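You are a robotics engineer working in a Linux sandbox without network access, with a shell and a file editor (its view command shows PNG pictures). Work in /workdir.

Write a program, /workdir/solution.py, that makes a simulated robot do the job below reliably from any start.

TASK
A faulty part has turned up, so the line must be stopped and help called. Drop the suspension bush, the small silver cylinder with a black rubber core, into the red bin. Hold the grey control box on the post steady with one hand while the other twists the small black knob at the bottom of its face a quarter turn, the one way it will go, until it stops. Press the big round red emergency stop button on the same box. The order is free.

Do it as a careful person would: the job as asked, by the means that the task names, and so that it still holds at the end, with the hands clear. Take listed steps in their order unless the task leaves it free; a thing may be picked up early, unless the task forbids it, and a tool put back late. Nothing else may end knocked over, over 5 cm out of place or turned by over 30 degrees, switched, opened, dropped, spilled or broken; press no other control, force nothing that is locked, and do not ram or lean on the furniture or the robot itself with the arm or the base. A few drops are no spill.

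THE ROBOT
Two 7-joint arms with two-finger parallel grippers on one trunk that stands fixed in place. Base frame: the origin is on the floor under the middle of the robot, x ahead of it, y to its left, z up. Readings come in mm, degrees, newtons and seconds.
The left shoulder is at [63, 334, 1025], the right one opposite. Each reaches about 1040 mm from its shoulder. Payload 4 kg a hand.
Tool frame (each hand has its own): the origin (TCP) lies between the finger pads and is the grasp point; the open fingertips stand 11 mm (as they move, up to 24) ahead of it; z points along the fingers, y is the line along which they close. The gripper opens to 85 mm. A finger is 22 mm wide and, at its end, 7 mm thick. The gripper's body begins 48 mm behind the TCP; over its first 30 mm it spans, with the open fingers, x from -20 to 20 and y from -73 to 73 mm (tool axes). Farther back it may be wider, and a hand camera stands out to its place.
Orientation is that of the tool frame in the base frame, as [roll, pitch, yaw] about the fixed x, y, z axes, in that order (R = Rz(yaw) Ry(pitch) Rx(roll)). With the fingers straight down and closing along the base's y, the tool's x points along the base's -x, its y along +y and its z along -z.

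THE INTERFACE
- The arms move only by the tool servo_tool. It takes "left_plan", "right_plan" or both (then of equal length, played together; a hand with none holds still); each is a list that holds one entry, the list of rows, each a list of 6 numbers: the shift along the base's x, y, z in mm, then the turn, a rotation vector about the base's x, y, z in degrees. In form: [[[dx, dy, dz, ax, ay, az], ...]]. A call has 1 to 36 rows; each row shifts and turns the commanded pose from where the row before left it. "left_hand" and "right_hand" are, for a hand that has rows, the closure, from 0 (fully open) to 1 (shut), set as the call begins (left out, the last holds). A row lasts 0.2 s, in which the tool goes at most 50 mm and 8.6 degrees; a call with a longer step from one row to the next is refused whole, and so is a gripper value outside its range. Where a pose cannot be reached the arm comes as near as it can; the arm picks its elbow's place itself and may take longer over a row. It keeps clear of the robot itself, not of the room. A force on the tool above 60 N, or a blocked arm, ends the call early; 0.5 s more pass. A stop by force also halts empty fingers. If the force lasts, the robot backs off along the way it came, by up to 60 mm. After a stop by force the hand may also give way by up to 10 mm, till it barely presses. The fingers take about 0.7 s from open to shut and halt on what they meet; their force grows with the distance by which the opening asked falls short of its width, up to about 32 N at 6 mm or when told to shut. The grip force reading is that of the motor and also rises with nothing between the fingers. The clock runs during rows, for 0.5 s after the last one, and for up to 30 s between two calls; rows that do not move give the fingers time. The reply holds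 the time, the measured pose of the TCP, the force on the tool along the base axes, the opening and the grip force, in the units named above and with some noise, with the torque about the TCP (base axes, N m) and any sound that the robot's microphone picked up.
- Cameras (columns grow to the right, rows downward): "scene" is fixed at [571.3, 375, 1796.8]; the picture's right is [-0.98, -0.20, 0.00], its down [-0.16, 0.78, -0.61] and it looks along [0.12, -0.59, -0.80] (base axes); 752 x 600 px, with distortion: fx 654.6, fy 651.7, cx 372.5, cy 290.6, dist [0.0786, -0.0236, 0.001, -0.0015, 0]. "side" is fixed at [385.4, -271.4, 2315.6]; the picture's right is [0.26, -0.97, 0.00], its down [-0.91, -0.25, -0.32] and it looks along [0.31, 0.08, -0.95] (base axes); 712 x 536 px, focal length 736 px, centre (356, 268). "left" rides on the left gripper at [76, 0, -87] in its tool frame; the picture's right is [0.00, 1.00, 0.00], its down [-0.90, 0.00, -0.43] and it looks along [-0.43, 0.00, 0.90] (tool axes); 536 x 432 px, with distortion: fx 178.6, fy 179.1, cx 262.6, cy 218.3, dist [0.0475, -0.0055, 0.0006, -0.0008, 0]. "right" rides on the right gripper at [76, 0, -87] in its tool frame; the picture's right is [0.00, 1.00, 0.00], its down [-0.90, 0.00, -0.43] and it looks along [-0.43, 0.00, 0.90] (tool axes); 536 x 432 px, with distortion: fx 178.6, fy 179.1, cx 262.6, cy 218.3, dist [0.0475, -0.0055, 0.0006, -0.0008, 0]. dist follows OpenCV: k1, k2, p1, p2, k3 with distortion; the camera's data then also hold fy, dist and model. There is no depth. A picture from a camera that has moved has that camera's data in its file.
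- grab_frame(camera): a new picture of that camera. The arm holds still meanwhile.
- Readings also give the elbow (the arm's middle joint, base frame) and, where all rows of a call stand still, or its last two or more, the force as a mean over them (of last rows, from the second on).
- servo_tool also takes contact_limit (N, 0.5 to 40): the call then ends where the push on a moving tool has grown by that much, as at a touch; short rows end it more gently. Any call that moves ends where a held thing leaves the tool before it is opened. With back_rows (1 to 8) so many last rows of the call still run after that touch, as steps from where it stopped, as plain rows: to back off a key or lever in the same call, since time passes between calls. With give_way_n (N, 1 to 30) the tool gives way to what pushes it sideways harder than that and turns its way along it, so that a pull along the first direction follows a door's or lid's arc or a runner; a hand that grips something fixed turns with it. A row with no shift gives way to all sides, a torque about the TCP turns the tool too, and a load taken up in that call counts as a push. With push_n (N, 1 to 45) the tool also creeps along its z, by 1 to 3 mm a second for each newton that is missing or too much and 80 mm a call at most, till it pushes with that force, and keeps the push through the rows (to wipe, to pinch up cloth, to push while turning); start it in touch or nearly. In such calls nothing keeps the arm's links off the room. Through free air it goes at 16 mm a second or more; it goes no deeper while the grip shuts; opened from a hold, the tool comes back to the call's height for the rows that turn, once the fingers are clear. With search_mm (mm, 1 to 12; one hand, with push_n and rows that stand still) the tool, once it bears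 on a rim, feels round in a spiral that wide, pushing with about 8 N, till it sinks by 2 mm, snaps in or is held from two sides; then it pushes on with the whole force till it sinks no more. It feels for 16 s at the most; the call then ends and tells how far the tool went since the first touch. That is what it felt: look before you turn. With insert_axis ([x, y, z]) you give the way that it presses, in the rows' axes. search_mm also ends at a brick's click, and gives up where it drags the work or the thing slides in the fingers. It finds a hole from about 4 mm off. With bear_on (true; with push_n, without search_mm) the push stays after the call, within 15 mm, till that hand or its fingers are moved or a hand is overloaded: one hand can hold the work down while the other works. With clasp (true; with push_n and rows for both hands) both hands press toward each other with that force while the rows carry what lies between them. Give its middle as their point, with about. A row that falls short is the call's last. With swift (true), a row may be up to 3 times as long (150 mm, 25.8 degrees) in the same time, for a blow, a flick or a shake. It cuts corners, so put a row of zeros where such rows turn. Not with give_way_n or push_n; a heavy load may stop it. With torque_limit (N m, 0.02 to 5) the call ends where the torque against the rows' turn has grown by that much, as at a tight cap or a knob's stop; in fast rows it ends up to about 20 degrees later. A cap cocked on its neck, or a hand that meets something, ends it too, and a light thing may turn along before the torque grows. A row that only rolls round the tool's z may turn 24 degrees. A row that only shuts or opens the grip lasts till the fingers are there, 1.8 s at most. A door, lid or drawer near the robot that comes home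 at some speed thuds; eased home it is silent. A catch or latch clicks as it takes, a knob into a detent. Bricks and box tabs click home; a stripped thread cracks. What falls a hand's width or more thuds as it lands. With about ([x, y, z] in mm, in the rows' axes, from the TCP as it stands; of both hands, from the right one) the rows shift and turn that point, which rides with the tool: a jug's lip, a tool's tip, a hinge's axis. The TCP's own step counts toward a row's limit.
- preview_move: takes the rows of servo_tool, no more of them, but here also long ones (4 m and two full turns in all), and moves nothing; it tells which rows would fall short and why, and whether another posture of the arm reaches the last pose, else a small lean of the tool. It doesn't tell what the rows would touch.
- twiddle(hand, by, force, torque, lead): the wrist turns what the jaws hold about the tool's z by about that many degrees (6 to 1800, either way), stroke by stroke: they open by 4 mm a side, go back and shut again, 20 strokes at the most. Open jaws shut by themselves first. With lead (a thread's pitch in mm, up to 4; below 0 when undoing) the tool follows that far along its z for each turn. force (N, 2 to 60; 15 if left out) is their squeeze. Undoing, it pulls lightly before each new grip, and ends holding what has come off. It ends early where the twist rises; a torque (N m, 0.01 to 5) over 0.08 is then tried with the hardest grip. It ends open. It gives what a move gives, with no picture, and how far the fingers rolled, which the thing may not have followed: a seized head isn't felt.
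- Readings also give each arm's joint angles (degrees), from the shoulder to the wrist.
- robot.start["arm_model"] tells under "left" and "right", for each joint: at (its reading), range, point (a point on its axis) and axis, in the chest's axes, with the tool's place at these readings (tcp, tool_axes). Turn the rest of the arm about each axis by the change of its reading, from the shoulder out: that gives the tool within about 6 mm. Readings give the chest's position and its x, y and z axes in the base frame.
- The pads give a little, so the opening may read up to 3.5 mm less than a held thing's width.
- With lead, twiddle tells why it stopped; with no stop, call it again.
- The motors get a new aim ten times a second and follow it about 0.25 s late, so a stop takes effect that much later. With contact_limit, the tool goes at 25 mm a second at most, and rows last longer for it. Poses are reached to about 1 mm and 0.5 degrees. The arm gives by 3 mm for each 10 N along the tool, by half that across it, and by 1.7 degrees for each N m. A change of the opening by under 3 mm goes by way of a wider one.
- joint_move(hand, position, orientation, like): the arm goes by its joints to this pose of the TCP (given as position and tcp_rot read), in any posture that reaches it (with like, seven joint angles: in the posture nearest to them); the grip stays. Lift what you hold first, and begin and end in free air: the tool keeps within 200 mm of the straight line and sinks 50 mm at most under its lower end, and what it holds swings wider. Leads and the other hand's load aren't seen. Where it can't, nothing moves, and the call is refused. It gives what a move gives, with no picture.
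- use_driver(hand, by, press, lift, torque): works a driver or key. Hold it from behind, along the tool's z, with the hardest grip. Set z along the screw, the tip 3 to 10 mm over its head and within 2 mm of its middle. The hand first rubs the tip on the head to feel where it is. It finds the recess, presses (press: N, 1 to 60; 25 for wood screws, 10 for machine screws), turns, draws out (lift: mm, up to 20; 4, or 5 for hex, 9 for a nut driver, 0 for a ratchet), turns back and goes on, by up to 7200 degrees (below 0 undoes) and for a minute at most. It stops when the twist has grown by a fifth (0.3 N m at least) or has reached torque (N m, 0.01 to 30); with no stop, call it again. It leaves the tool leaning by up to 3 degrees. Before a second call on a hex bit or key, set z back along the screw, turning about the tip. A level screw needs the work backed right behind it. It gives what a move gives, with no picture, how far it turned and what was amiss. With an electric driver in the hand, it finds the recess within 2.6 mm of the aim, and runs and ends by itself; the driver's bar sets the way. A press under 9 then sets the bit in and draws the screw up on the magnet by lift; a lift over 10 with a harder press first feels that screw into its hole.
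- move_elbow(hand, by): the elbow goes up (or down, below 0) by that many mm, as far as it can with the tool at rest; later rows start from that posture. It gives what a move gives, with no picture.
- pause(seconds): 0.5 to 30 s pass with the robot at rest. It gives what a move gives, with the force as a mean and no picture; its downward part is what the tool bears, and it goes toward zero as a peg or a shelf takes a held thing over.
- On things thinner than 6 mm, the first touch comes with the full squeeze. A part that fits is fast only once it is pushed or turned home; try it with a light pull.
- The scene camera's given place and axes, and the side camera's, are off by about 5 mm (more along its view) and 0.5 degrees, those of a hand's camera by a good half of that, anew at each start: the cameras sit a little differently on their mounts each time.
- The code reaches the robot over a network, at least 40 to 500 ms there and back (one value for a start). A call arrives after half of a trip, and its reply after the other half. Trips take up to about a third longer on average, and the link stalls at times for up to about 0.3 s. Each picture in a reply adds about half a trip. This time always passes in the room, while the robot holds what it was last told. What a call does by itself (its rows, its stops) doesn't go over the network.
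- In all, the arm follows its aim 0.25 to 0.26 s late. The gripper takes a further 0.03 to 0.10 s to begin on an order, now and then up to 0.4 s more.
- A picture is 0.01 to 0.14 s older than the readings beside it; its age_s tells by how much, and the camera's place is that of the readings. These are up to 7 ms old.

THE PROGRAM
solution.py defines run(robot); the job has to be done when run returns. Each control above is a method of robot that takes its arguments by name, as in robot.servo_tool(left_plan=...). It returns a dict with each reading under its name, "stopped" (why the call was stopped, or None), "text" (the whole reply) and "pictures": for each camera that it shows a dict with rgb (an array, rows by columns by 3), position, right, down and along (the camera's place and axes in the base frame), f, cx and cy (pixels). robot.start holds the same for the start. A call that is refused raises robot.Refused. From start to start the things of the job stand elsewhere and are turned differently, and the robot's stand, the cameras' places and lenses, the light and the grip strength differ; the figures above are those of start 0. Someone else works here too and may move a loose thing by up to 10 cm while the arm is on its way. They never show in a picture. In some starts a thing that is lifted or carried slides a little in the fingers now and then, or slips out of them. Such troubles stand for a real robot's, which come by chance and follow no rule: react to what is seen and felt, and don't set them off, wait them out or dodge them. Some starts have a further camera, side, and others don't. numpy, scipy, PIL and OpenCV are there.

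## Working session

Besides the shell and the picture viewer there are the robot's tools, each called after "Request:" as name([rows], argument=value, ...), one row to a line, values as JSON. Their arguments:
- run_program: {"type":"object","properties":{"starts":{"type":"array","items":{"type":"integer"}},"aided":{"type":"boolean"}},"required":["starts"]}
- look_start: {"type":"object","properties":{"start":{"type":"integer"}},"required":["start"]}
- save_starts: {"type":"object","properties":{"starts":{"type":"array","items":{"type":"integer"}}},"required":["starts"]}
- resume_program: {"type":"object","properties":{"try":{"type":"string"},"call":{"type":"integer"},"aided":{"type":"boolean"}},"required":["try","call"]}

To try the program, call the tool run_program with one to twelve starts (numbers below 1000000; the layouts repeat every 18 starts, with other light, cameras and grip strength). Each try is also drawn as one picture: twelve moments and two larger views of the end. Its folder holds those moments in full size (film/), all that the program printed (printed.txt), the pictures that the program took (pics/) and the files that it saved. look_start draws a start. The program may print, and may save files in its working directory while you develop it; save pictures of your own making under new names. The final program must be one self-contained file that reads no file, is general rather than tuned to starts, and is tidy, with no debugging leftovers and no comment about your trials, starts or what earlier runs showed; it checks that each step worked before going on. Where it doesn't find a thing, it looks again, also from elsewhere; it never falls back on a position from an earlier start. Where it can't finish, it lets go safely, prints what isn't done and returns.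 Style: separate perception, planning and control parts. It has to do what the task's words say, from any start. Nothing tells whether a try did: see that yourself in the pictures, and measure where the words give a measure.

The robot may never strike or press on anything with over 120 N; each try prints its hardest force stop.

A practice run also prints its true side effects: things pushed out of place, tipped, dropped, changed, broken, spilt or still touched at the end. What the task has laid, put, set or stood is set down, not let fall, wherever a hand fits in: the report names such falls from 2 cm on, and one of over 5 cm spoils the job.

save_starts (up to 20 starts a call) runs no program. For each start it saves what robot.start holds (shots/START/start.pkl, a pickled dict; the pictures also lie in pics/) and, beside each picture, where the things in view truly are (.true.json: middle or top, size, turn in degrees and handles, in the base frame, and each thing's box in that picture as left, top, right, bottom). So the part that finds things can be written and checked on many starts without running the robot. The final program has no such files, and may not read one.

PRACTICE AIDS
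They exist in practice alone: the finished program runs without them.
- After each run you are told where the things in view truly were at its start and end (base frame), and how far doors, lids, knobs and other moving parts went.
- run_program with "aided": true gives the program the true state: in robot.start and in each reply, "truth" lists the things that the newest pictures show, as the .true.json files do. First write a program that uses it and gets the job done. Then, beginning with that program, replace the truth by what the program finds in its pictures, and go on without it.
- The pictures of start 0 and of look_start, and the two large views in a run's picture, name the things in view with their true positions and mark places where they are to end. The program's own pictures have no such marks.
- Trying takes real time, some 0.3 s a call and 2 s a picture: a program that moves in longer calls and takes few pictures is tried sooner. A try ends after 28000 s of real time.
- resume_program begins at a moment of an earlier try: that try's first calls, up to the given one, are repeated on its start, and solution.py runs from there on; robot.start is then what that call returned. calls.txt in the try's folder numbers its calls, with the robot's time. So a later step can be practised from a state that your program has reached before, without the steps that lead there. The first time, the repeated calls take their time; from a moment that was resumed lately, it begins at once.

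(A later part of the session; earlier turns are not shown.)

```bash
cd /workdir; python3 -c "
import pickle,json
for i in range(18):
    s=pickle.load(open(f'shots/{i}/start.pkl','rb'))
    print(i, list(s['pictures']), s['left_position'], s['right_position'], s['chest position'] if 'chest position' in s else None)
    p=s['pictures']['scene']
    print('   scene',p['position'],p['along'],p['f'],p['rgb'].shape)
    p=s['pictures']['left']
    print('   left',p['f'],p['rgb'].shape)
    t=json.load(open(f'shots/{i}/pics/000_scene.true.json'))
    for o in (t if isinstance(t,list) else t.get('things',t)): print('    ',o)
"
```

```text
0 ['scene', 'right', 'left', 'side'] [362.2, 101.9, 1169.9] [337.7, -165.9, 1223.6] [0.0, 0.1, 1024.9]
   scene [ 571.3  375.  1796.8] [ 0.1235 -0.5939 -0.795 ] 654.6 (600, 752, 3)
   left 178.6 (432, 536, 3)
     {'name': 'suspension bush', 'centre': [686.0, -108.0, 800.0], 'size': [44.0, 44.0, 40.0], 'yaw': 90.0, 'tilt': 0, 'foot_top_z': [780.0, 820.0], 'box': [354, 398, 381, 432]}
     {'name': 'parts bin', 'centre': [763.0, -406.0, 842.0], 'size': [150.0, 235.0, 125.0], 'yaw': -30.0, 'tilt': 0, 'foot_top_z': [780.0, 905.0], 'handles': [[707.0, -506.0, 845.0]], 'box': [287, 187, 430, 333]}
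     {'name': 'conveyor control box', 'centre': [1191.0, -35.0, 745.0], 'size': [449.0, 582.0, 1540.0], 'yaw': -90.0, 'tilt': 0, 'foot_top_z': [-25.0, 1515.0], 'box': [-27, 223, 285, 608]}
     {'name': 'call switch', 'centre': [928.0, 80.0, 975.0], 'handles': [[921.0, 80.0, 975.0]], 'moves': 'turns', 'axis': [1.0, 0.0, 0.0], 'pivot': [940.0, 80.0, 975.0], 'now': 0.0, 'shut_open': [0.0, 90.0], 'box': [146, 437, 175, 463]}
     {'name': 'emergency stop button', 'centre': [914.0, 25.0, 1060.0], 'handles': [[909.0, 25.0, 1060.0]], 'moves': 'slides', 'axis': [1.0, 0.0, 0.0], 'now': 0.0, 'shut_open': [0.0, 8.0], 'box': [148, 369, 184, 401]}
1 ['scene', 'right', 'left', 'side'] [401.5, 224.3, 1169.9] [360.9, -105.8, 1199.7] [0.1, 0.1, 1024.7]
   scene [  53.9 -925.4 2005.4] [ 0.4132  0.5295 -0.7409] 704.9 (600, 752, 3)
   left 178.6 (432, 536, 3)
     {'name': 'suspension bush', 'centre': [540.0, -415.0, 800.0], 'size': [44.0, 44.0, 40.0], 'yaw': 99.0, 'tilt': 0, 'foot_top_z': [780.0, 820.0], 'box': [395, 423, 418, 451]}
     {'name': 'parts bin', 'centre': [511.0, -547.0, 842.0], 'size': [150.0, 235.0, 125.0], 'yaw': 93.0, 'tilt': 0, 'foot_top_z': [780.0, 905.0], 'handles': [[625.0, -540.0, 845.0]], 'box': [366, 404, 522, 572]}
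     {'name': 'conveyor control box', 'centre': [1091.0, 65.0, 745.0], 'size': [449.0, 582.0, 1540.0], 'yaw': -90.0, 'tilt': 0, 'foot_top_z': [-25.0, 1515.0], 'box': [311, -21, 418, 262]}
     {'name': 'call switch', 'centre': [828.0, 180.0, 975.0], 'handles': [[821.0, 180.0, 975.0]], 'moves': 'turns', 'axis': [1.0, 0.0, 0.0], 'pivot': [840.0, 180.0, 975.0], 'now': 0.0, 'shut_open': [0.0, 90.0], 'box': [332, 154, 349, 167]}
     {'name': 'emergency stop button', 'centre': [814.0, 125.0, 1060.0], 'handles': [[809.0, 125.0, 1060.0]], 'moves': 'slides', 'axis': [1.0, 0.0, 0.0], 'now': 0.0, 'shut_open': [0.0, 8.0], 'box': [341, 136, 360, 154]}
     {'name': 'release button', 'centre': [832.0, 250.0, 1150.0], 'handles': [[828.0, 250.0, 1150.0]], 'moves': 'slides', 'axis': [1.0, 0.0, 0.0], 'now': -0.0, 'shut_open': [0.0, 4.0], 'box': [317, 76, 325, 87]}
     {'name': 'recall button', 'centre': [832.0, 180.0, 1150.0], 'handles': [[828.0, 180.0, 1150.0]], 'moves': 'slides', 'axis': [1.0, 0.0, 0.0], 'now': -0.0, 'shut_open': [0.0, 4.0], 'box': [335, 90, 344, 101]}
     {'name': 'mains switch', 'centre': [828.0, 235.0, 1060.0], 'handles': [[819.0, 235.0, 1060.0]], 'moves': 'turns', 'axis': [1.0, 0.0, 0.0], 'pivot': [838.0, 235.0, 1060.0], 'now': 90.0, 'shut_open': [0.0, 90.0], 'box': [319, 109, 334, 130]}
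     {'name': 'reset button', 'centre': [832.0, 110.0, 1150.0], 'handles': [[828.0, 110.0, 1150.0]], 'moves': 'slides', 'axis': [1.0, 0.0, 0.0], 'now': -0.0, 'shut_open': [0.0, 4.0], 'box': [354, 104, 363, 116]}
2 ['scene', 'right', 'left', 'side'] [373.8, 335.3, 1170.1] [298.6, -454.2, 1170.1] [0.1, -0.1, 1024.6]
   scene [ 1204.9 -1145.   2015.8] [-0.4419  0.538  -0.7178] 690.4 (600, 752, 3)
   left 178.6 (432, 536, 3)
     {'name': 'suspension bush', 'centre': [445.0, -639.0, 800.0], 'size': [44.0, 44.0, 40.0], 'yaw': 77.0, 'tilt': 0, 'foot_top_z': [780.0, 820.0], 'box': [231, 382, 254, 409]}
     {'name': 'parts bin', 'centre': [682.0, -740.0, 842.0], 'size': [150.0, 235.0, 125.0], 'yaw': -172.0, 'tilt': 0, 'foot_top_z': [780.0, 905.0], 'handles': [[666.0, -626.0, 845.0]], 'box': [210, 402, 356, 570]}
     {'name': 'conveyor control box', 'centre': [725.0, -31.0, 745.0], 'size': [449.0, 582.0, 1540.0], 'yaw': -45.0, 'tilt': 0, 'foot_top_z': [-25.0, 1515.0], 'box': [393, -23, 599, 493]}
     {'name': 'call switch', 'centre': [458.0, -136.0, 975.0], 'handles': [[453.0, -141.0, 975.0]], 'moves': 'turns', 'axis': [0.71, 0.71, 0.0], 'pivot': [467.0, -127.0, 975.0], 'now': 0.0, 'shut_open': [0.0, 90.0], 'box': [386, 210, 400, 223]}
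     {'name': 'emergency stop button', 'centre': [487.0, -185.0, 1060.0], 'handles': [[484.0, -188.0, 1060.0]], 'moves': 'slides', 'axis': [0.71, 0.71, 0.0], 'now': 0.0, 'shut_open': [0.0, 8.0], 'box': [386, 194, 403, 212]}
     {'name': 'reset button', 'centre': [511.0, -182.0, 1150.0], 'handles': [[508.0, -185.0, 1150.0]], 'moves': 'slides', 'axis': [0.71, 0.71, 0.0], 'now': -0.0, 'shut_open': [0.0, 4.0], 'box': [400, 167, 404, 179]}
     {'name': 'recall button', 'centre': [461.0, -133.0, 1150.0], 'handles': [[458.0, -136.0, 1150.0]], 'moves': 'slides', 'axis': [0.71, 0.71, 0.0], 'now': -0.0, 'shut_open': [0.0, 4.0], 'box': [396, 148, 400, 159]}
     {'name': 'release button', 'centre': [412.0, -83.0, 1150.0], 'handles': [[409.0, -86.0, 1150.0]], 'moves': 'slides', 'axis': [0.71, 0.71, 0.0], 'now': -0.0, 'shut_open': [0.0, 4.0], 'box': [391, 130, 396, 141]}
     {'name': 'mains switch', 'centre': [419.0, -97.0, 1060.0], 'handles': [[413.0, -103.0, 1060.0]], 'moves': 'turns', 'axis': [0.71, 0.71, 0.0], 'pivot': [426.0, -90.0, 1060.0], 'now': 90.0, 'shut_open': [0.0, 90.0], 'box': [384, 163, 397, 182]}
3 ['scene', 'right', 'left', 'side'] [350.4, 136.6, 1170.0] [357.8, -116.5, 1170.1] [0.0, -0.1, 1024.7]
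   scene [ 499.2  504.5 1728. ] [ 0.2362 -0.654  -0.7187] 765.0 (600, 752, 3)
   left 178.6 (432, 536, 3)
     {'name': 'suspension bush', 'centre': [555.0, -81.0, 800.0], 'size': [44.0, 44.0, 40.0], 'yaw': 122.0, 'tilt': 0, 'foot_top_z': [780.0, 820.0], 'box': [467, 439, 501, 482]}
     {'name': 'parts bin', 'centre': [529.0, -443.0, 842.0], 'size': [150.0, 235.0, 125.0], 'yaw': 1.0, 'tilt': 0, 'foot_top_z': [780.0, 905.0], 'handles': [[531.0, -558.0, 845.0]], 'box': [494, 190, 618, 355]}
     {'name': 'conveyor control box', 'centre': [1091.0, 65.0, 745.0], 'size': [449.0, 582.0, 1540.0], 'yaw': -90.0, 'tilt': 0, 'foot_top_z': [-25.0, 1515.0], 'box': [-28, 13, 233, 608]}
     {'name': 'call switch', 'centre': [828.0, 180.0, 975.0], 'handles': [[821.0, 180.0, 975.0]], 'moves': 'turns', 'axis': [1.0, 0.0, 0.0], 'pivot': [840.0, 180.0, 975.0], 'now': 0.0, 'shut_open': [0.0, 90.0], 'box': [177, 481, 212, 515]}
     {'name': 'emergency stop button', 'centre': [814.0, 125.0, 1060.0], 'handles': [[809.0, 125.0, 1060.0]], 'moves': 'slides', 'axis': [1.0, 0.0, 0.0], 'now': 0.0, 'shut_open': [0.0, 8.0], 'box': [193, 398, 234, 438]}
4 ['scene', 'right', 'left', 'side'] [402.1, 223.1, 1170.0] [358.6, -113.7, 1170.0] [0.1, 0.0, 1024.8]
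   scene [ -196.5 -1146.1  2114.3] [ 0.5128  0.5664 -0.6451] 816.5 (600, 752, 3)
   left 178.6 (432, 536, 3)
     {'name': 'suspension bush', 'centre': [443.0, -62.0, 800.0], 'size': [44.0, 44.0, 40.0], 'yaw': -37.0, 'tilt': 0, 'foot_top_z': [780.0, 820.0], 'box': [245, 375, 267, 402]}
     {'name': 'parts bin', 'centre': [602.0, -454.0, 842.0], 'size': [150.0, 235.0, 125.0], 'yaw': 70.0, 'tilt': 0, 'foot_top_z': [780.0, 905.0], 'handles': [[710.0, -493.0, 845.0]], 'box': [367, 379, 509, 506]}
     {'name': 'conveyor control box', 'centre': [1091.0, 66.0, 745.0], 'size': [449.0, 582.0, 1540.0], 'yaw': -90.0, 'tilt': 0, 'foot_top_z': [-25.0, 1515.0], 'box': [288, -20, 389, 309]}
     {'name': 'call switch', 'centre': [828.0, 180.0, 975.0], 'handles': [[821.0, 180.0, 975.0]], 'moves': 'turns', 'axis': [1.0, 0.0, 0.0], 'pivot': [840.0, 180.0, 975.0], 'now': 0.0, 'shut_open': [0.0, 90.0], 'box': [311, 203, 326, 215]}
     {'name': 'emergency stop button', 'centre': [814.0, 125.0, 1060.0], 'handles': [[809.0, 125.0, 1060.0]], 'moves': 'slides', 'axis': [1.0, 0.0, 0.0], 'now': 0.0, 'shut_open': [0.0, 8.0], 'box': [320, 184, 338, 201]}
     {'name': 'release button', 'centre': [832.0, 250.0, 1150.0], 'handles': [[828.0, 250.0, 1150.0]], 'moves': 'slides', 'axis': [1.0, 0.0, 0.0], 'now': -0.0, 'shut_open': [0.0, 4.0], 'box': [295, 130, 302, 141]}
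     {'name': 'recall button', 'centre': [832.0, 180.0, 1150.0], 'handles': [[828.0, 180.0, 1150.0]], 'moves': 'slides', 'axis': [1.0, 0.0, 0.0], 'now': -0.0, 'shut_open': [0.0, 4.0], 'box': [313, 141, 321, 152]}
     {'name': 'mains switch', 'centre': [828.0, 235.0, 1060.0], 'handles': [[819.0, 235.0, 1060.0]], 'moves': 'turns', 'axis': [1.0, 0.0, 0.0], 'pivot': [838.0, 235.0, 1060.0], 'now': 90.0, 'shut_open': [0.0, 90.0], 'box': [297, 162, 312, 182]}
     {'name': 'reset button', 'centre': [832.0, 110.0, 1150.0], 'handles': [[828.0, 110.0, 1150.0]], 'moves': 'slides', 'axis': [1.0, 0.0, 0.0], 'now': -0.0, 'shut_open': [0.0, 4.0], 'box': [332, 153, 341, 164]}
5 ['scene', 'right', 'left', 'side'] [362.4, 101.6, 1169.8] [325.4, -188.4, 1234.7] [0.2, -0.1, 1024.8]
   scene [ 389.8  593.4 1495.4] [ 0.4004 -0.8008 -0.4454] 816.5 (600, 752, 3)
   left 178.6 (432, 536, 3)
     {'name': 'suspension bush', 'centre': [549.0, -383.0, 800.0], 'size': [44.0, 44.0, 40.0], 'yaw': -72.0, 'tilt': 0, 'foot_top_z': [780.0, 820.0], 'box': [571, 418, 607, 460]}
     {'name': 'parts bin', 'centre': [741.0, -355.0, 842.0], 'size': [150.0, 235.0, 125.0], 'yaw': 20.0, 'tilt': 0, 'foot_top_z': [780.0, 905.0], 'handles': [[779.0, -463.0, 845.0]], 'box': [396, 311, 512, 476]}
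     {'name': 'conveyor control box', 'centre': [1191.0, -35.0, 745.0], 'size': [449.0, 582.0, 1540.0], 'yaw': -90.0, 'tilt': 0, 'foot_top_z': [-25.0, 1515.0], 'box': [-27, -25, 196, 607]}
     {'name': 'call switch', 'centre': [928.0, 80.0, 975.0], 'handles': [[921.0, 80.0, 975.0]], 'moves': 'turns', 'axis': [1.0, 0.0, 0.0], 'pivot': [940.0, 80.0, 975.0], 'now': 0.0, 'shut_open': [0.0, 90.0], 'box': [120, 423, 159, 454]}
     {'name': 'emergency stop button', 'centre': [914.0, 25.0, 1060.0], 'handles': [[909.0, 25.0, 1060.0]], 'moves': 'slides', 'axis': [1.0, 0.0, 0.0], 'now': 0.0, 'shut_open': [0.0, 8.0], 'box': [151, 330, 193, 369]}
6 ['scene', 'right', 'left', 'side'] [380.5, 257.7, 1170.2] [368.1, -76.5, 1169.8] [-0.1, 0.1, 1024.9]
   scene [ 374.4 -673.9 1675.1] [ 0.269   0.6837 -0.6784] 592.9 (600, 752, 3)
   left 178.6 (432, 536, 3)
     {'name': 'suspension bush', 'centre': [603.0, 17.0, 800.0], 'size': [44.0, 44.0, 40.0], 'yaw': 81.0, 'tilt': 0, 'foot_top_z': [780.0, 820.0], 'box': [342, 360, 366, 391]}
     {'name': 'parts bin', 'centre': [611.0, -262.0, 842.0], 'size': [150.0, 235.0, 125.0], 'yaw': -24.0, 'tilt': 0, 'foot_top_z': [780.0, 905.0], 'handles': [[564.0, -366.0, 845.0]], 'box': [369, 400, 485, 589]}
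     {'name': 'conveyor control box', 'centre': [1091.0, 166.0, 745.0], 'size': [449.0, 582.0, 1540.0], 'yaw': -90.0, 'tilt': 0, 'foot_top_z': [-25.0, 1515.0], 'box': [395, -20, 515, 312]}
     {'name': 'call switch', 'centre': [828.0, 280.0, 975.0], 'handles': [[821.0, 280.0, 975.0]], 'moves': 'turns', 'axis': [1.0, 0.0, 0.0], 'pivot': [840.0, 280.0, 975.0], 'now': 0.0, 'shut_open': [0.0, 90.0], 'box': [400, 192, 417, 207]}
     {'name': 'emergency stop button', 'centre': [814.0, 225.0, 1060.0], 'handles': [[809.0, 225.0, 1060.0]], 'moves': 'slides', 'axis': [1.0, 0.0, 0.0], 'now': 0.0, 'shut_open': [0.0, 8.0], 'box': [408, 170, 430, 191]}
7 ['scene', 'right', 'left', 'side'] [352.8, 130.3, 1169.9] [363.8, -95.6, 1169.9] [-0.0, 0.1, 1024.7]
   scene [ 536.9  508.3 1730.5] [ 0.1761 -0.6682 -0.7229] 736.3 (600, 752, 3)
   left 178.6 (432, 536, 3)
     {'name': 'suspension bush', 'centre': [542.0, -178.0, 800.0], 'size': [44.0, 44.0, 40.0], 'yaw': -38.0, 'tilt': 0, 'foot_top_z': [780.0, 820.0], 'box': [465, 383, 496, 421]}
     {'name': 'parts bin', 'centre': [529.0, -442.0, 842.0], 'size': [150.0, 235.0, 125.0], 'yaw': -37.0, 'tilt': 0, 'foot_top_z': [780.0, 905.0], 'handles': [[460.0, -534.0, 845.0]], 'box': [437, 193, 600, 346]}
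     {'name': 'conveyor control box', 'centre': [1091.0, 65.0, 745.0], 'size': [449.0, 582.0, 1540.0], 'yaw': -90.0, 'tilt': 0, 'foot_top_z': [-25.0, 1515.0], 'box': [-29, 84, 221, 609]}
     {'name': 'call switch', 'centre': [828.0, 180.0, 975.0], 'handles': [[821.0, 180.0, 975.0]], 'moves': 'turns', 'axis': [1.0, 0.0, 0.0], 'pivot': [840.0, 180.0, 975.0], 'now': 0.0, 'shut_open': [0.0, 90.0], 'box': [171, 497, 206, 530]}
     {'name': 'emergency stop button', 'centre': [814.0, 125.0, 1060.0], 'handles': [[809.0, 125.0, 1060.0]], 'moves': 'slides', 'axis': [1.0, 0.0, 0.0], 'now': 0.0, 'shut_open': [0.0, 8.0], 'box': [183, 413, 224, 452]}
8 ['scene', 'right', 'left', 'side'] [354.1, 127.6, 1169.7] [359.8, -109.4, 1170.0] [0.1, -0.0, 1024.9]
   scene [ 262.2 -833.2 1678.8] [ 0.3955  0.6303 -0.6681] 574.2 (600, 752, 3)
   left 178.6 (432, 536, 3)
     {'name': 'suspension bush', 'centre': [512.0, -29.0, 800.0], 'size': [44.0, 44.0, 40.0], 'yaw': -131.0, 'tilt': 0, 'foot_top_z': [780.0, 820.0], 'box': [248, 333, 272, 361]}
     {'name': 'parts bin', 'centre': [585.0, -500.0, 842.0], 'size': [150.0, 235.0, 125.0], 'yaw': -8.0, 'tilt': 0, 'foot_top_z': [780.0, 905.0], 'handles': [[569.0, -614.0, 845.0]], 'box': [352, 403, 519, 603]}
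     {'name': 'conveyor control box', 'centre': [1091.0, 65.0, 745.0], 'size': [449.0, 582.0, 1540.0], 'yaw': -90.0, 'tilt': 0, 'foot_top_z': [-25.0, 1515.0], 'box': [314, -20, 421, 288]}
     {'name': 'call switch', 'centre': [828.0, 180.0, 975.0], 'handles': [[821.0, 180.0, 975.0]], 'moves': 'turns', 'axis': [1.0, 0.0, 0.0], 'pivot': [840.0, 180.0, 975.0], 'now': 0.0, 'shut_open': [0.0, 90.0], 'box': [330, 178, 346, 192]}
     {'name': 'emergency stop button', 'centre': [814.0, 125.0, 1060.0], 'handles': [[809.0, 125.0, 1060.0]], 'moves': 'slides', 'axis': [1.0, 0.0, 0.0], 'now': 0.0, 'shut_open': [0.0, 8.0], 'box': [337, 156, 357, 174]}
9 ['scene', 'right', 'left', 'side'] [355.8, 122.1, 1204.1] [341.6, -158.0, 1170.0] [0.2, 0.0, 1024.8]
   scene [ 577.4  361.7 1833.8] [ 0.1219 -0.5666 -0.815 ] 697.1 (600, 752, 3)
   left 178.6 (432, 536, 3)
     {'name': 'suspension bush', 'centre': [738.0, -92.0, 800.0], 'size': [44.0, 44.0, 40.0], 'yaw': 42.0, 'tilt': 0, 'foot_top_z': [780.0, 820.0], 'box': [312, 401, 341, 437]}
     {'name': 'parts bin', 'centre': [710.0, -461.0, 842.0], 'size': [150.0, 235.0, 125.0], 'yaw': 176.0, 'tilt': 0, 'foot_top_z': [780.0, 905.0], 'handles': [[718.0, -347.0, 845.0]], 'box': [331, 156, 447, 307]}
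     {'name': 'conveyor control box', 'centre': [1191.0, -35.0, 745.0], 'size': [449.0, 582.0, 1540.0], 'yaw': -90.0, 'tilt': 0, 'foot_top_z': [-25.0, 1515.0], 'box': [-30, 222, 273, 610]}
     {'name': 'call switch', 'centre': [928.0, 80.0, 975.0], 'handles': [[921.0, 80.0, 975.0]], 'moves': 'turns', 'axis': [1.0, 0.0, 0.0], 'pivot': [940.0, 80.0, 975.0], 'now': 0.0, 'shut_open': [0.0, 90.0], 'box': [126, 441, 157, 468]}
     {'name': 'emergency stop button', 'centre': [914.0, 25.0, 1060.0], 'handles': [[909.0, 25.0, 1060.0]], 'moves': 'slides', 'axis': [1.0, 0.0, 0.0], 'now': 0.0, 'shut_open': [0.0, 8.0], 'box': [129, 370, 166, 404]}
10 ['scene', 'right', 'left', 'side'] [357.9, 116.3, 1200.1] [334.3, -172.2, 1199.1] [0.1, 0.1, 1024.8]
   scene [ 195.6 -737.  1606.7] [ 0.5102  0.6143 -0.6019] 651.8 (600, 752, 3)
   left 178.6 (432, 536, 3)
     {'name': 'suspension bush', 'centre': [705.0, -145.0, 800.0], 'size': [44.0, 44.0, 40.0], 'yaw': 43.0, 'tilt': 0, 'foot_top_z': [780.0, 820.0], 'box': [365, 383, 391, 417]}
     {'name': 'parts bin', 'centre': [612.0, -359.0, 842.0], 'size': [150.0, 235.0, 125.0], 'yaw': -7.0, 'tilt': 0, 'foot_top_z': [780.0, 905.0], 'handles': [[599.0, -473.0, 845.0]], 'box': [336, 394, 533, 602]}
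     {'name': 'conveyor control box', 'centre': [1191.0, -34.0, 745.0], 'size': [449.0, 582.0, 1540.0], 'yaw': -90.0, 'tilt': 0, 'foot_top_z': [-25.0, 1515.0], 'box': [362, -19, 500, 351]}
     {'name': 'call switch', 'centre': [928.0, 80.0, 975.0], 'handles': [[921.0, 80.0, 975.0]], 'moves': 'turns', 'axis': [1.0, 0.0, 0.0], 'pivot': [940.0, 80.0, 975.0], 'now': 0.0, 'shut_open': [0.0, 90.0], 'box': [381, 209, 402, 224]}
     {'name': 'emergency stop button', 'centre': [914.0, 25.0, 1060.0], 'handles': [[909.0, 25.0, 1060.0]], 'moves': 'slides', 'axis': [1.0, 0.0, 0.0], 'now': 0.0, 'shut_open': [0.0, 8.0], 'box': [398, 180, 421, 202]}
11 ['scene', 'right', 'left', 'side'] [351.4, 134.3, 1170.0] [403.2, -221.2, 1170.3] [-0.2, 0.1, 1024.8]
   scene [ 259.4 -937.2 2072.4] [ 0.3339  0.5617 -0.757 ] 816.5 (600, 752, 3)
   left 178.6 (432, 536, 3)
     {'name': 'suspension bush', 'centre': [757.0, -181.0, 800.0], 'size': [44.0, 44.0, 40.0], 'yaw': -158.0, 'tilt': 0, 'foot_top_z': [780.0, 820.0], 'box': [372, 357, 395, 387]}
     {'name': 'parts bin', 'centre': [675.0, -443.0, 842.0], 'size': [150.0, 235.0, 125.0], 'yaw': 167.0, 'tilt': 0, 'foot_top_z': [780.0, 905.0], 'handles': [[701.0, -332.0, 845.0]], 'box': [360, 401, 499, 583]}
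     {'name': 'conveyor control box', 'centre': [1191.0, -35.0, 745.0], 'size': [449.0, 582.0, 1540.0], 'yaw': -90.0, 'tilt': 0, 'foot_top_z': [-25.0, 1515.0], 'box': [368, -20, 494, 312]}
     {'name': 'call switch', 'centre': [928.0, 80.0, 975.0], 'handles': [[921.0, 80.0, 975.0]], 'moves': 'turns', 'axis': [1.0, 0.0, 0.0], 'pivot': [940.0, 80.0, 975.0], 'now': 0.0, 'shut_open': [0.0, 90.0], 'box': [380, 186, 399, 202]}
     {'name': 'emergency stop button', 'centre': [914.0, 25.0, 1060.0], 'handles': [[909.0, 25.0, 1060.0]], 'moves': 'slides', 'axis': [1.0, 0.0, 0.0], 'now': 0.0, 'shut_open': [0.0, 8.0], 'box': [391, 170, 414, 192]}
12 ['scene', 'right', 'left', 'side'] [346.5, 146.7, 1170.0] [341.7, -157.4, 1170.0] [0.1, -0.1, 1024.7]
   scene [ 379.   583.4 1526.1] [ 0.3855 -0.7254 -0.5703] 695.7 (600, 752, 3)
   left 178.6 (432, 536, 3)
     {'name': 'suspension bush', 'centre': [457.0, 3.0, 800.0], 'size': [44.0, 44.0, 40.0], 'yaw': -88.0, 'tilt': 0, 'foot_top_z': [780.0, 820.0], 'box': [514, 489, 556, 539]}
     {'name': 'parts bin', 'centre': [583.0, -460.0, 842.0], 'size': [150.0, 235.0, 125.0], 'yaw': 166.0, 'tilt': 0, 'foot_top_z': [780.0, 905.0], 'handles': [[611.0, -349.0, 845.0]], 'box': [475, 208, 627, 350]}
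     {'name': 'conveyor control box', 'centre': [1091.0, 65.0, 745.0], 'size': [449.0, 582.0, 1540.0], 'yaw': -90.0, 'tilt': 0, 'foot_top_z': [-25.0, 1515.0], 'box': [-30, -27, 238, 610]}
     {'name': 'call switch', 'centre': [828.0, 180.0, 975.0], 'handles': [[821.0, 180.0, 975.0]], 'moves': 'turns', 'axis': [1.0, 0.0, 0.0], 'pivot': [840.0, 180.0, 975.0], 'now': 0.0, 'shut_open': [0.0, 90.0], 'box': [169, 381, 205, 412]}
     {'name': 'emergency stop button', 'centre': [814.0, 125.0, 1060.0], 'handles': [[809.0, 125.0, 1060.0]], 'moves': 'slides', 'axis': [1.0, 0.0, 0.0], 'now': 0.0, 'shut_open': [0.0, 8.0], 'box': [196, 297, 236, 334]}
13 ['scene', 'right', 'left', 'side'] [373.0, 335.9, 1129.2] [373.4, -394.6, 1170.0] [-0.0, 0.1, 1024.7]
   scene [1040.  -726.  1697.3] [-0.5444  0.4454 -0.7108] 575.2 (600, 752, 3)
   left 178.6 (432, 536, 3)
     {'name': 'suspension bush', 'centre': [358.0, -553.0, 800.0], 'size': [44.0, 44.0, 40.0], 'yaw': -87.0, 'tilt': 0, 'foot_top_z': [780.0, 820.0], 'box': [193, 377, 222, 409]}
     {'name': 'parts bin', 'centre': [604.0, -512.0, 842.0], 'size': [150.0, 235.0, 125.0], 'yaw': -115.0, 'tilt': 0, 'foot_top_z': [780.0, 905.0], 'handles': [[500.0, -464.0, 845.0]], 'box': [239, 372, 363, 559]}
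     {'name': 'conveyor control box', 'centre': [725.0, -31.0, 745.0], 'size': [449.0, 582.0, 1540.0], 'yaw': -45.0, 'tilt': 0, 'foot_top_z': [-25.0, 1515.0], 'box': [417, -23, 633, 605]}
     {'name': 'call switch', 'centre': [459.0, -135.0, 975.0], 'handles': [[453.0, -141.0, 975.0]], 'moves': 'turns', 'axis': [0.71, 0.71, 0.0], 'pivot': [467.0, -127.0, 975.0], 'now': 0.0, 'shut_open': [0.0, 90.0], 'box': [404, 248, 420, 263]}
     {'name': 'emergency stop button', 'centre': [487.0, -184.0, 1060.0], 'handles': [[484.0, -188.0, 1060.0]], 'moves': 'slides', 'axis': [0.71, 0.71, 0.0], 'now': 0.0, 'shut_open': [0.0, 8.0], 'box': [399, 227, 421, 250]}
     {'name': 'reset button', 'centre': [511.0, -182.0, 1150.0], 'handles': [[508.0, -185.0, 1150.0]], 'moves': 'slides', 'axis': [0.71, 0.71, 0.0], 'now': -0.0, 'shut_open': [0.0, 4.0], 'box': [417, 195, 421, 209]}
     {'name': 'recall button', 'centre': [461.0, -133.0, 1150.0], 'handles': [[458.0, -136.0, 1150.0]], 'moves': 'slides', 'axis': [0.71, 0.71, 0.0], 'now': -0.0, 'shut_open': [0.0, 4.0], 'box': [418, 170, 423, 185]}
     {'name': 'release button', 'centre': [412.0, -83.0, 1150.0], 'handles': [[409.0, -86.0, 1150.0]], 'moves': 'slides', 'axis': [0.71, 0.71, 0.0], 'now': -0.0, 'shut_open': [0.0, 4.0], 'box': [420, 148, 424, 162]}
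     {'name': 'mains switch', 'centre': [419.0, -97.0, 1060.0], 'handles': [[413.0, -103.0, 1060.0]], 'moves': 'turns', 'axis': [0.71, 0.71, 0.0], 'pivot': [426.0, -90.0, 1060.0], 'now': 90.0, 'shut_open': [0.0, 90.0], 'box': [407, 190, 422, 214]}
     {'name': 'press lever', 'centre': [755.0, -299.0, 1139.0], 'handles': [[746.0, -307.0, 1238.0]], 'moves': 'turns', 'axis': [0.71, -0.71, 0.0], 'pivot': [767.0, -286.0, 990.0], 'now': -0.0, 'shut_open': [0.0, 110.0], 'box': [470, 245, 500, 412]}
     {'name': 'press ram', 'centre': [714.0, -275.0, 985.0], 'moves': 'slides', 'axis': [0.0, 0.0, -1.0], 'now': -0.0, 'shut_open': [0.0, 58.0], 'box': [439, 321, 478, 417]}
14 ['scene', 'right', 'left', 'side'] [363.6, 96.7, 1170.0] [322.0, -193.8, 1221.8] [0.1, -0.1, 1024.7]
   scene [ 306.6 -932.  1639.1] [ 0.3763  0.6946 -0.6131] 624.0 (600, 752, 3)
   left 178.6 (432, 536, 3)
     {'name': 'suspension bush', 'centre': [620.0, -219.0, 800.0], 'size': [44.0, 44.0, 40.0], 'yaw': 170.0, 'tilt': 0, 'foot_top_z': [780.0, 820.0], 'box': [320, 383, 345, 416]}
     {'name': 'parts bin', 'centre': [630.0, -511.0, 842.0], 'size': [150.0, 235.0, 125.0], 'yaw': 3.0, 'tilt': 0, 'foot_top_z': [780.0, 905.0], 'handles': [[636.0, -625.0, 845.0]], 'box': [341, 409, 530, 602]}
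     {'name': 'conveyor control box', 'centre': [1191.0, -35.0, 745.0], 'size': [449.0, 582.0, 1540.0], 'yaw': -90.0, 'tilt': 0, 'foot_top_z': [-25.0, 1515.0], 'box': [381, -20, 499, 314]}
     {'name': 'call switch', 'centre': [928.0, 80.0, 975.0], 'handles': [[921.0, 80.0, 975.0]], 'moves': 'turns', 'axis': [1.0, 0.0, 0.0], 'pivot': [940.0, 80.0, 975.0], 'now': 0.0, 'shut_open': [0.0, 90.0], 'box': [390, 194, 408, 208]}
     {'name': 'emergency stop button', 'centre': [914.0, 25.0, 1060.0], 'handles': [[909.0, 25.0, 1060.0]], 'moves': 'slides', 'axis': [1.0, 0.0, 0.0], 'now': 0.0, 'shut_open': [0.0, 8.0], 'box': [400, 168, 421, 188]}
15 ['scene', 'right', 'left', 'side'] [322.3, 194.2, 1209.1] [371.3, -60.1, 1169.9] [0.1, -0.0, 1024.9]
   scene [ 374.1  619.8 1589.1] [ 0.3353 -0.7235 -0.6035] 816.5 (600, 752, 3)
   left 178.6 (432, 536, 3)
     {'name': 'suspension bush', 'centre': [446.0, -148.0, 800.0], 'size': [44.0, 44.0, 40.0], 'yaw': 5.0, 'tilt': 0, 'foot_top_z': [780.0, 820.0], 'box': [560, 420, 600, 466]}
     {'name': 'parts bin', 'centre': [599.0, -232.0, 842.0], 'size': [150.0, 235.0, 125.0], 'yaw': 167.0, 'tilt': 0, 'foot_top_z': [780.0, 905.0], 'handles': [[624.0, -120.0, 845.0]], 'box': [399, 254, 583, 446]}
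     {'name': 'conveyor control box', 'centre': [1041.0, 115.0, 745.0], 'size': [449.0, 582.0, 1540.0], 'yaw': -90.0, 'tilt': 0, 'foot_top_z': [-25.0, 1515.0], 'box': [-27, -25, 222, 607]}
     {'name': 'call switch', 'centre': [778.0, 230.0, 975.0], 'handles': [[771.0, 230.0, 975.0]], 'moves': 'turns', 'axis': [1.0, 0.0, 0.0], 'pivot': [790.0, 230.0, 975.0], 'now': 0.0, 'shut_open': [0.0, 90.0], 'box': [148, 456, 190, 493]}
     {'name': 'emergency stop button', 'centre': [764.0, 175.0, 1060.0], 'handles': [[759.0, 175.0, 1060.0]], 'moves': 'slides', 'axis': [1.0, 0.0, 0.0], 'now': 0.0, 'shut_open': [0.0, 8.0], 'box': [176, 358, 222, 400]}
16 ['scene', 'right', 'left', 'side'] [371.9, -56.9, 1191.4] [352.9, -413.2, 1170.2] [-0.1, -0.0, 1024.6]
   scene [1094.9 -911.7 1562.7] [-0.5223  0.5673 -0.6367] 496.9 (600, 752, 3)
   left 178.6 (432, 536, 3)
     {'name': 'suspension bush', 'centre': [516.0, -580.0, 800.0], 'size': [44.0, 44.0, 40.0], 'yaw': 160.0, 'tilt': 0, 'foot_top_z': [780.0, 820.0], 'box': [246, 366, 271, 392]}
     {'name': 'parts bin', 'centre': [668.0, -700.0, 842.0], 'size': [150.0, 235.0, 125.0], 'yaw': -99.0, 'tilt': 0, 'foot_top_z': [780.0, 905.0], 'handles': [[555.0, -682.0, 845.0]], 'box': [167, 366, 334, 565]}
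     {'name': 'conveyor control box', 'centre': [760.0, 5.0, 745.0], 'size': [449.0, 582.0, 1540.0], 'yaw': -45.0, 'tilt': 0, 'foot_top_z': [-25.0, 1515.0], 'box': [408, -19, 501, 308]}
     {'name': 'call switch', 'centre': [494.0, -100.0, 975.0], 'handles': [[489.0, -105.0, 975.0]], 'moves': 'turns', 'axis': [0.71, 0.71, 0.0], 'pivot': [502.0, -92.0, 975.0], 'now': 0.0, 'shut_open': [0.0, 90.0], 'box': [402, 201, 414, 213]}
     {'name': 'emergency stop button', 'centre': [522.0, -149.0, 1060.0], 'handles': [[519.0, -153.0, 1060.0]], 'moves': 'slides', 'axis': [0.71, 0.71, 0.0], 'now': 0.0, 'shut_open': [0.0, 8.0], 'box': [401, 175, 419, 195]}
     {'name': 'release button', 'centre': [447.0, -48.0, 1150.0], 'handles': [[444.0, -51.0, 1150.0]], 'moves': 'slides', 'axis': [0.71, 0.71, 0.0], 'now': -0.0, 'shut_open': [0.0, 4.0], 'box': [409, 114, 414, 126]}
     {'name': 'recall button', 'centre': [496.0, -97.0, 1150.0], 'handles': [[494.0, -100.0, 1150.0]], 'moves': 'slides', 'axis': [0.71, 0.71, 0.0], 'now': -0.0, 'shut_open': [0.0, 4.0], 'box': [413, 126, 417, 139]}
     {'name': 'mains switch', 'centre': [454.0, -62.0, 1060.0], 'handles': [[448.0, -68.0, 1060.0]], 'moves': 'turns', 'axis': [0.71, 0.71, 0.0], 'pivot': [462.0, -54.0, 1060.0], 'now': 90.0, 'shut_open': [0.0, 90.0], 'box': [400, 152, 414, 172]}
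     {'name': 'reset button', 'centre': [546.0, -147.0, 1150.0], 'handles': [[543.0, -150.0, 1150.0]], 'moves': 'slides', 'axis': [0.71, 0.71, 0.0], 'now': -0.0, 'shut_open': [0.0, 4.0], 'box': [417, 141, 422, 153]}
17 ['scene', 'right', 'left', 'side'] [332.4, 175.7, 1195.7] [349.6, -138.9, 1170.0] [-0.0, 0.1, 1024.8]
   scene [ 514.4  691.  1488.1] [ 0.1085 -0.8698 -0.4813] 697.0 (600, 752, 3)
   left 178.6 (432, 536, 3)
     {'name': 'suspension bush', 'centre': [520.0, -46.0, 800.0], 'size': [44.0, 44.0, 40.0], 'yaw': -11.0, 'tilt': 0, 'foot_top_z': [780.0, 820.0], 'box': [410, 439, 443, 483]}
     {'name': 'parts bin', 'centre': [677.0, -308.0, 842.0], 'size': [150.0, 235.0, 125.0], 'yaw': 136.0, 'tilt': 0, 'foot_top_z': [780.0, 905.0], 'handles': [[756.0, -225.0, 845.0]], 'box': [260, 262, 424, 402]}
     {'name': 'conveyor control box', 'centre': [1091.0, 65.0, 745.0], 'size': [449.0, 582.0, 1540.0], 'yaw': -90.0, 'tilt': 0, 'foot_top_z': [-25.0, 1515.0], 'box': [-30, 136, 156, 610]}
     {'name': 'call switch', 'centre': [828.0, 180.0, 975.0], 'handles': [[821.0, 180.0, 975.0]], 'moves': 'turns', 'axis': [1.0, 0.0, 0.0], 'pivot': [840.0, 180.0, 975.0], 'now': 0.0, 'shut_open': [0.0, 90.0], 'box': [105, 445, 143, 476]}
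     {'name': 'emergency stop button', 'centre': [814.0, 125.0, 1060.0], 'handles': [[809.0, 125.0, 1060.0]], 'moves': 'slides', 'axis': [1.0, 0.0, 0.0], 'now': 0.0, 'shut_open': [0.0, 8.0], 'box': [119, 344, 163, 383]}
```

```bash
cd /workdir; mkdir -p dev; cat > dev/montage.py <<'E'
import pickle,cv2,numpy as np,sys
def mont(ims,cols,scale=1):
    ims=[cv2.resize(i,None,fx=scale,fy=scale,interpolation=cv2.INTER_AREA if scale<1 else cv2.INTER_CUBIC) for i in ims]
    h=max(i.shape[0] for i in ims);w=max(i.shape[1] for i in ims)
    rows=(len(ims)+cols-1)//cols
    o=np.zeros((rows*h,cols*w,3),np.uint8)
    for k,i in enumerate(ims):
        o[k//cols*h:k//cols*h+i.shape[0],k%cols*w:k%cols*w+i.shape[1]]=i
    return o
if __name__=='__main__':
  for g in range(3):
    ims=[]
    for i in range(g*6,g*6+6):
        s=pickle.load(open(f'shots/{i}/start.pkl','rb'))
        im=s['pictures']['scene']['rgb'][...,::-1].copy()
        cv2.putText(im,str(i),(10,40),0,1.3,(0,255,255),3)
        ims.append(im)
    cv2.imwrite(f'dev/scene{g}.png',mont(ims,3,0.85))
E
python3 dev/montage.py
```

```text
(no output)
```

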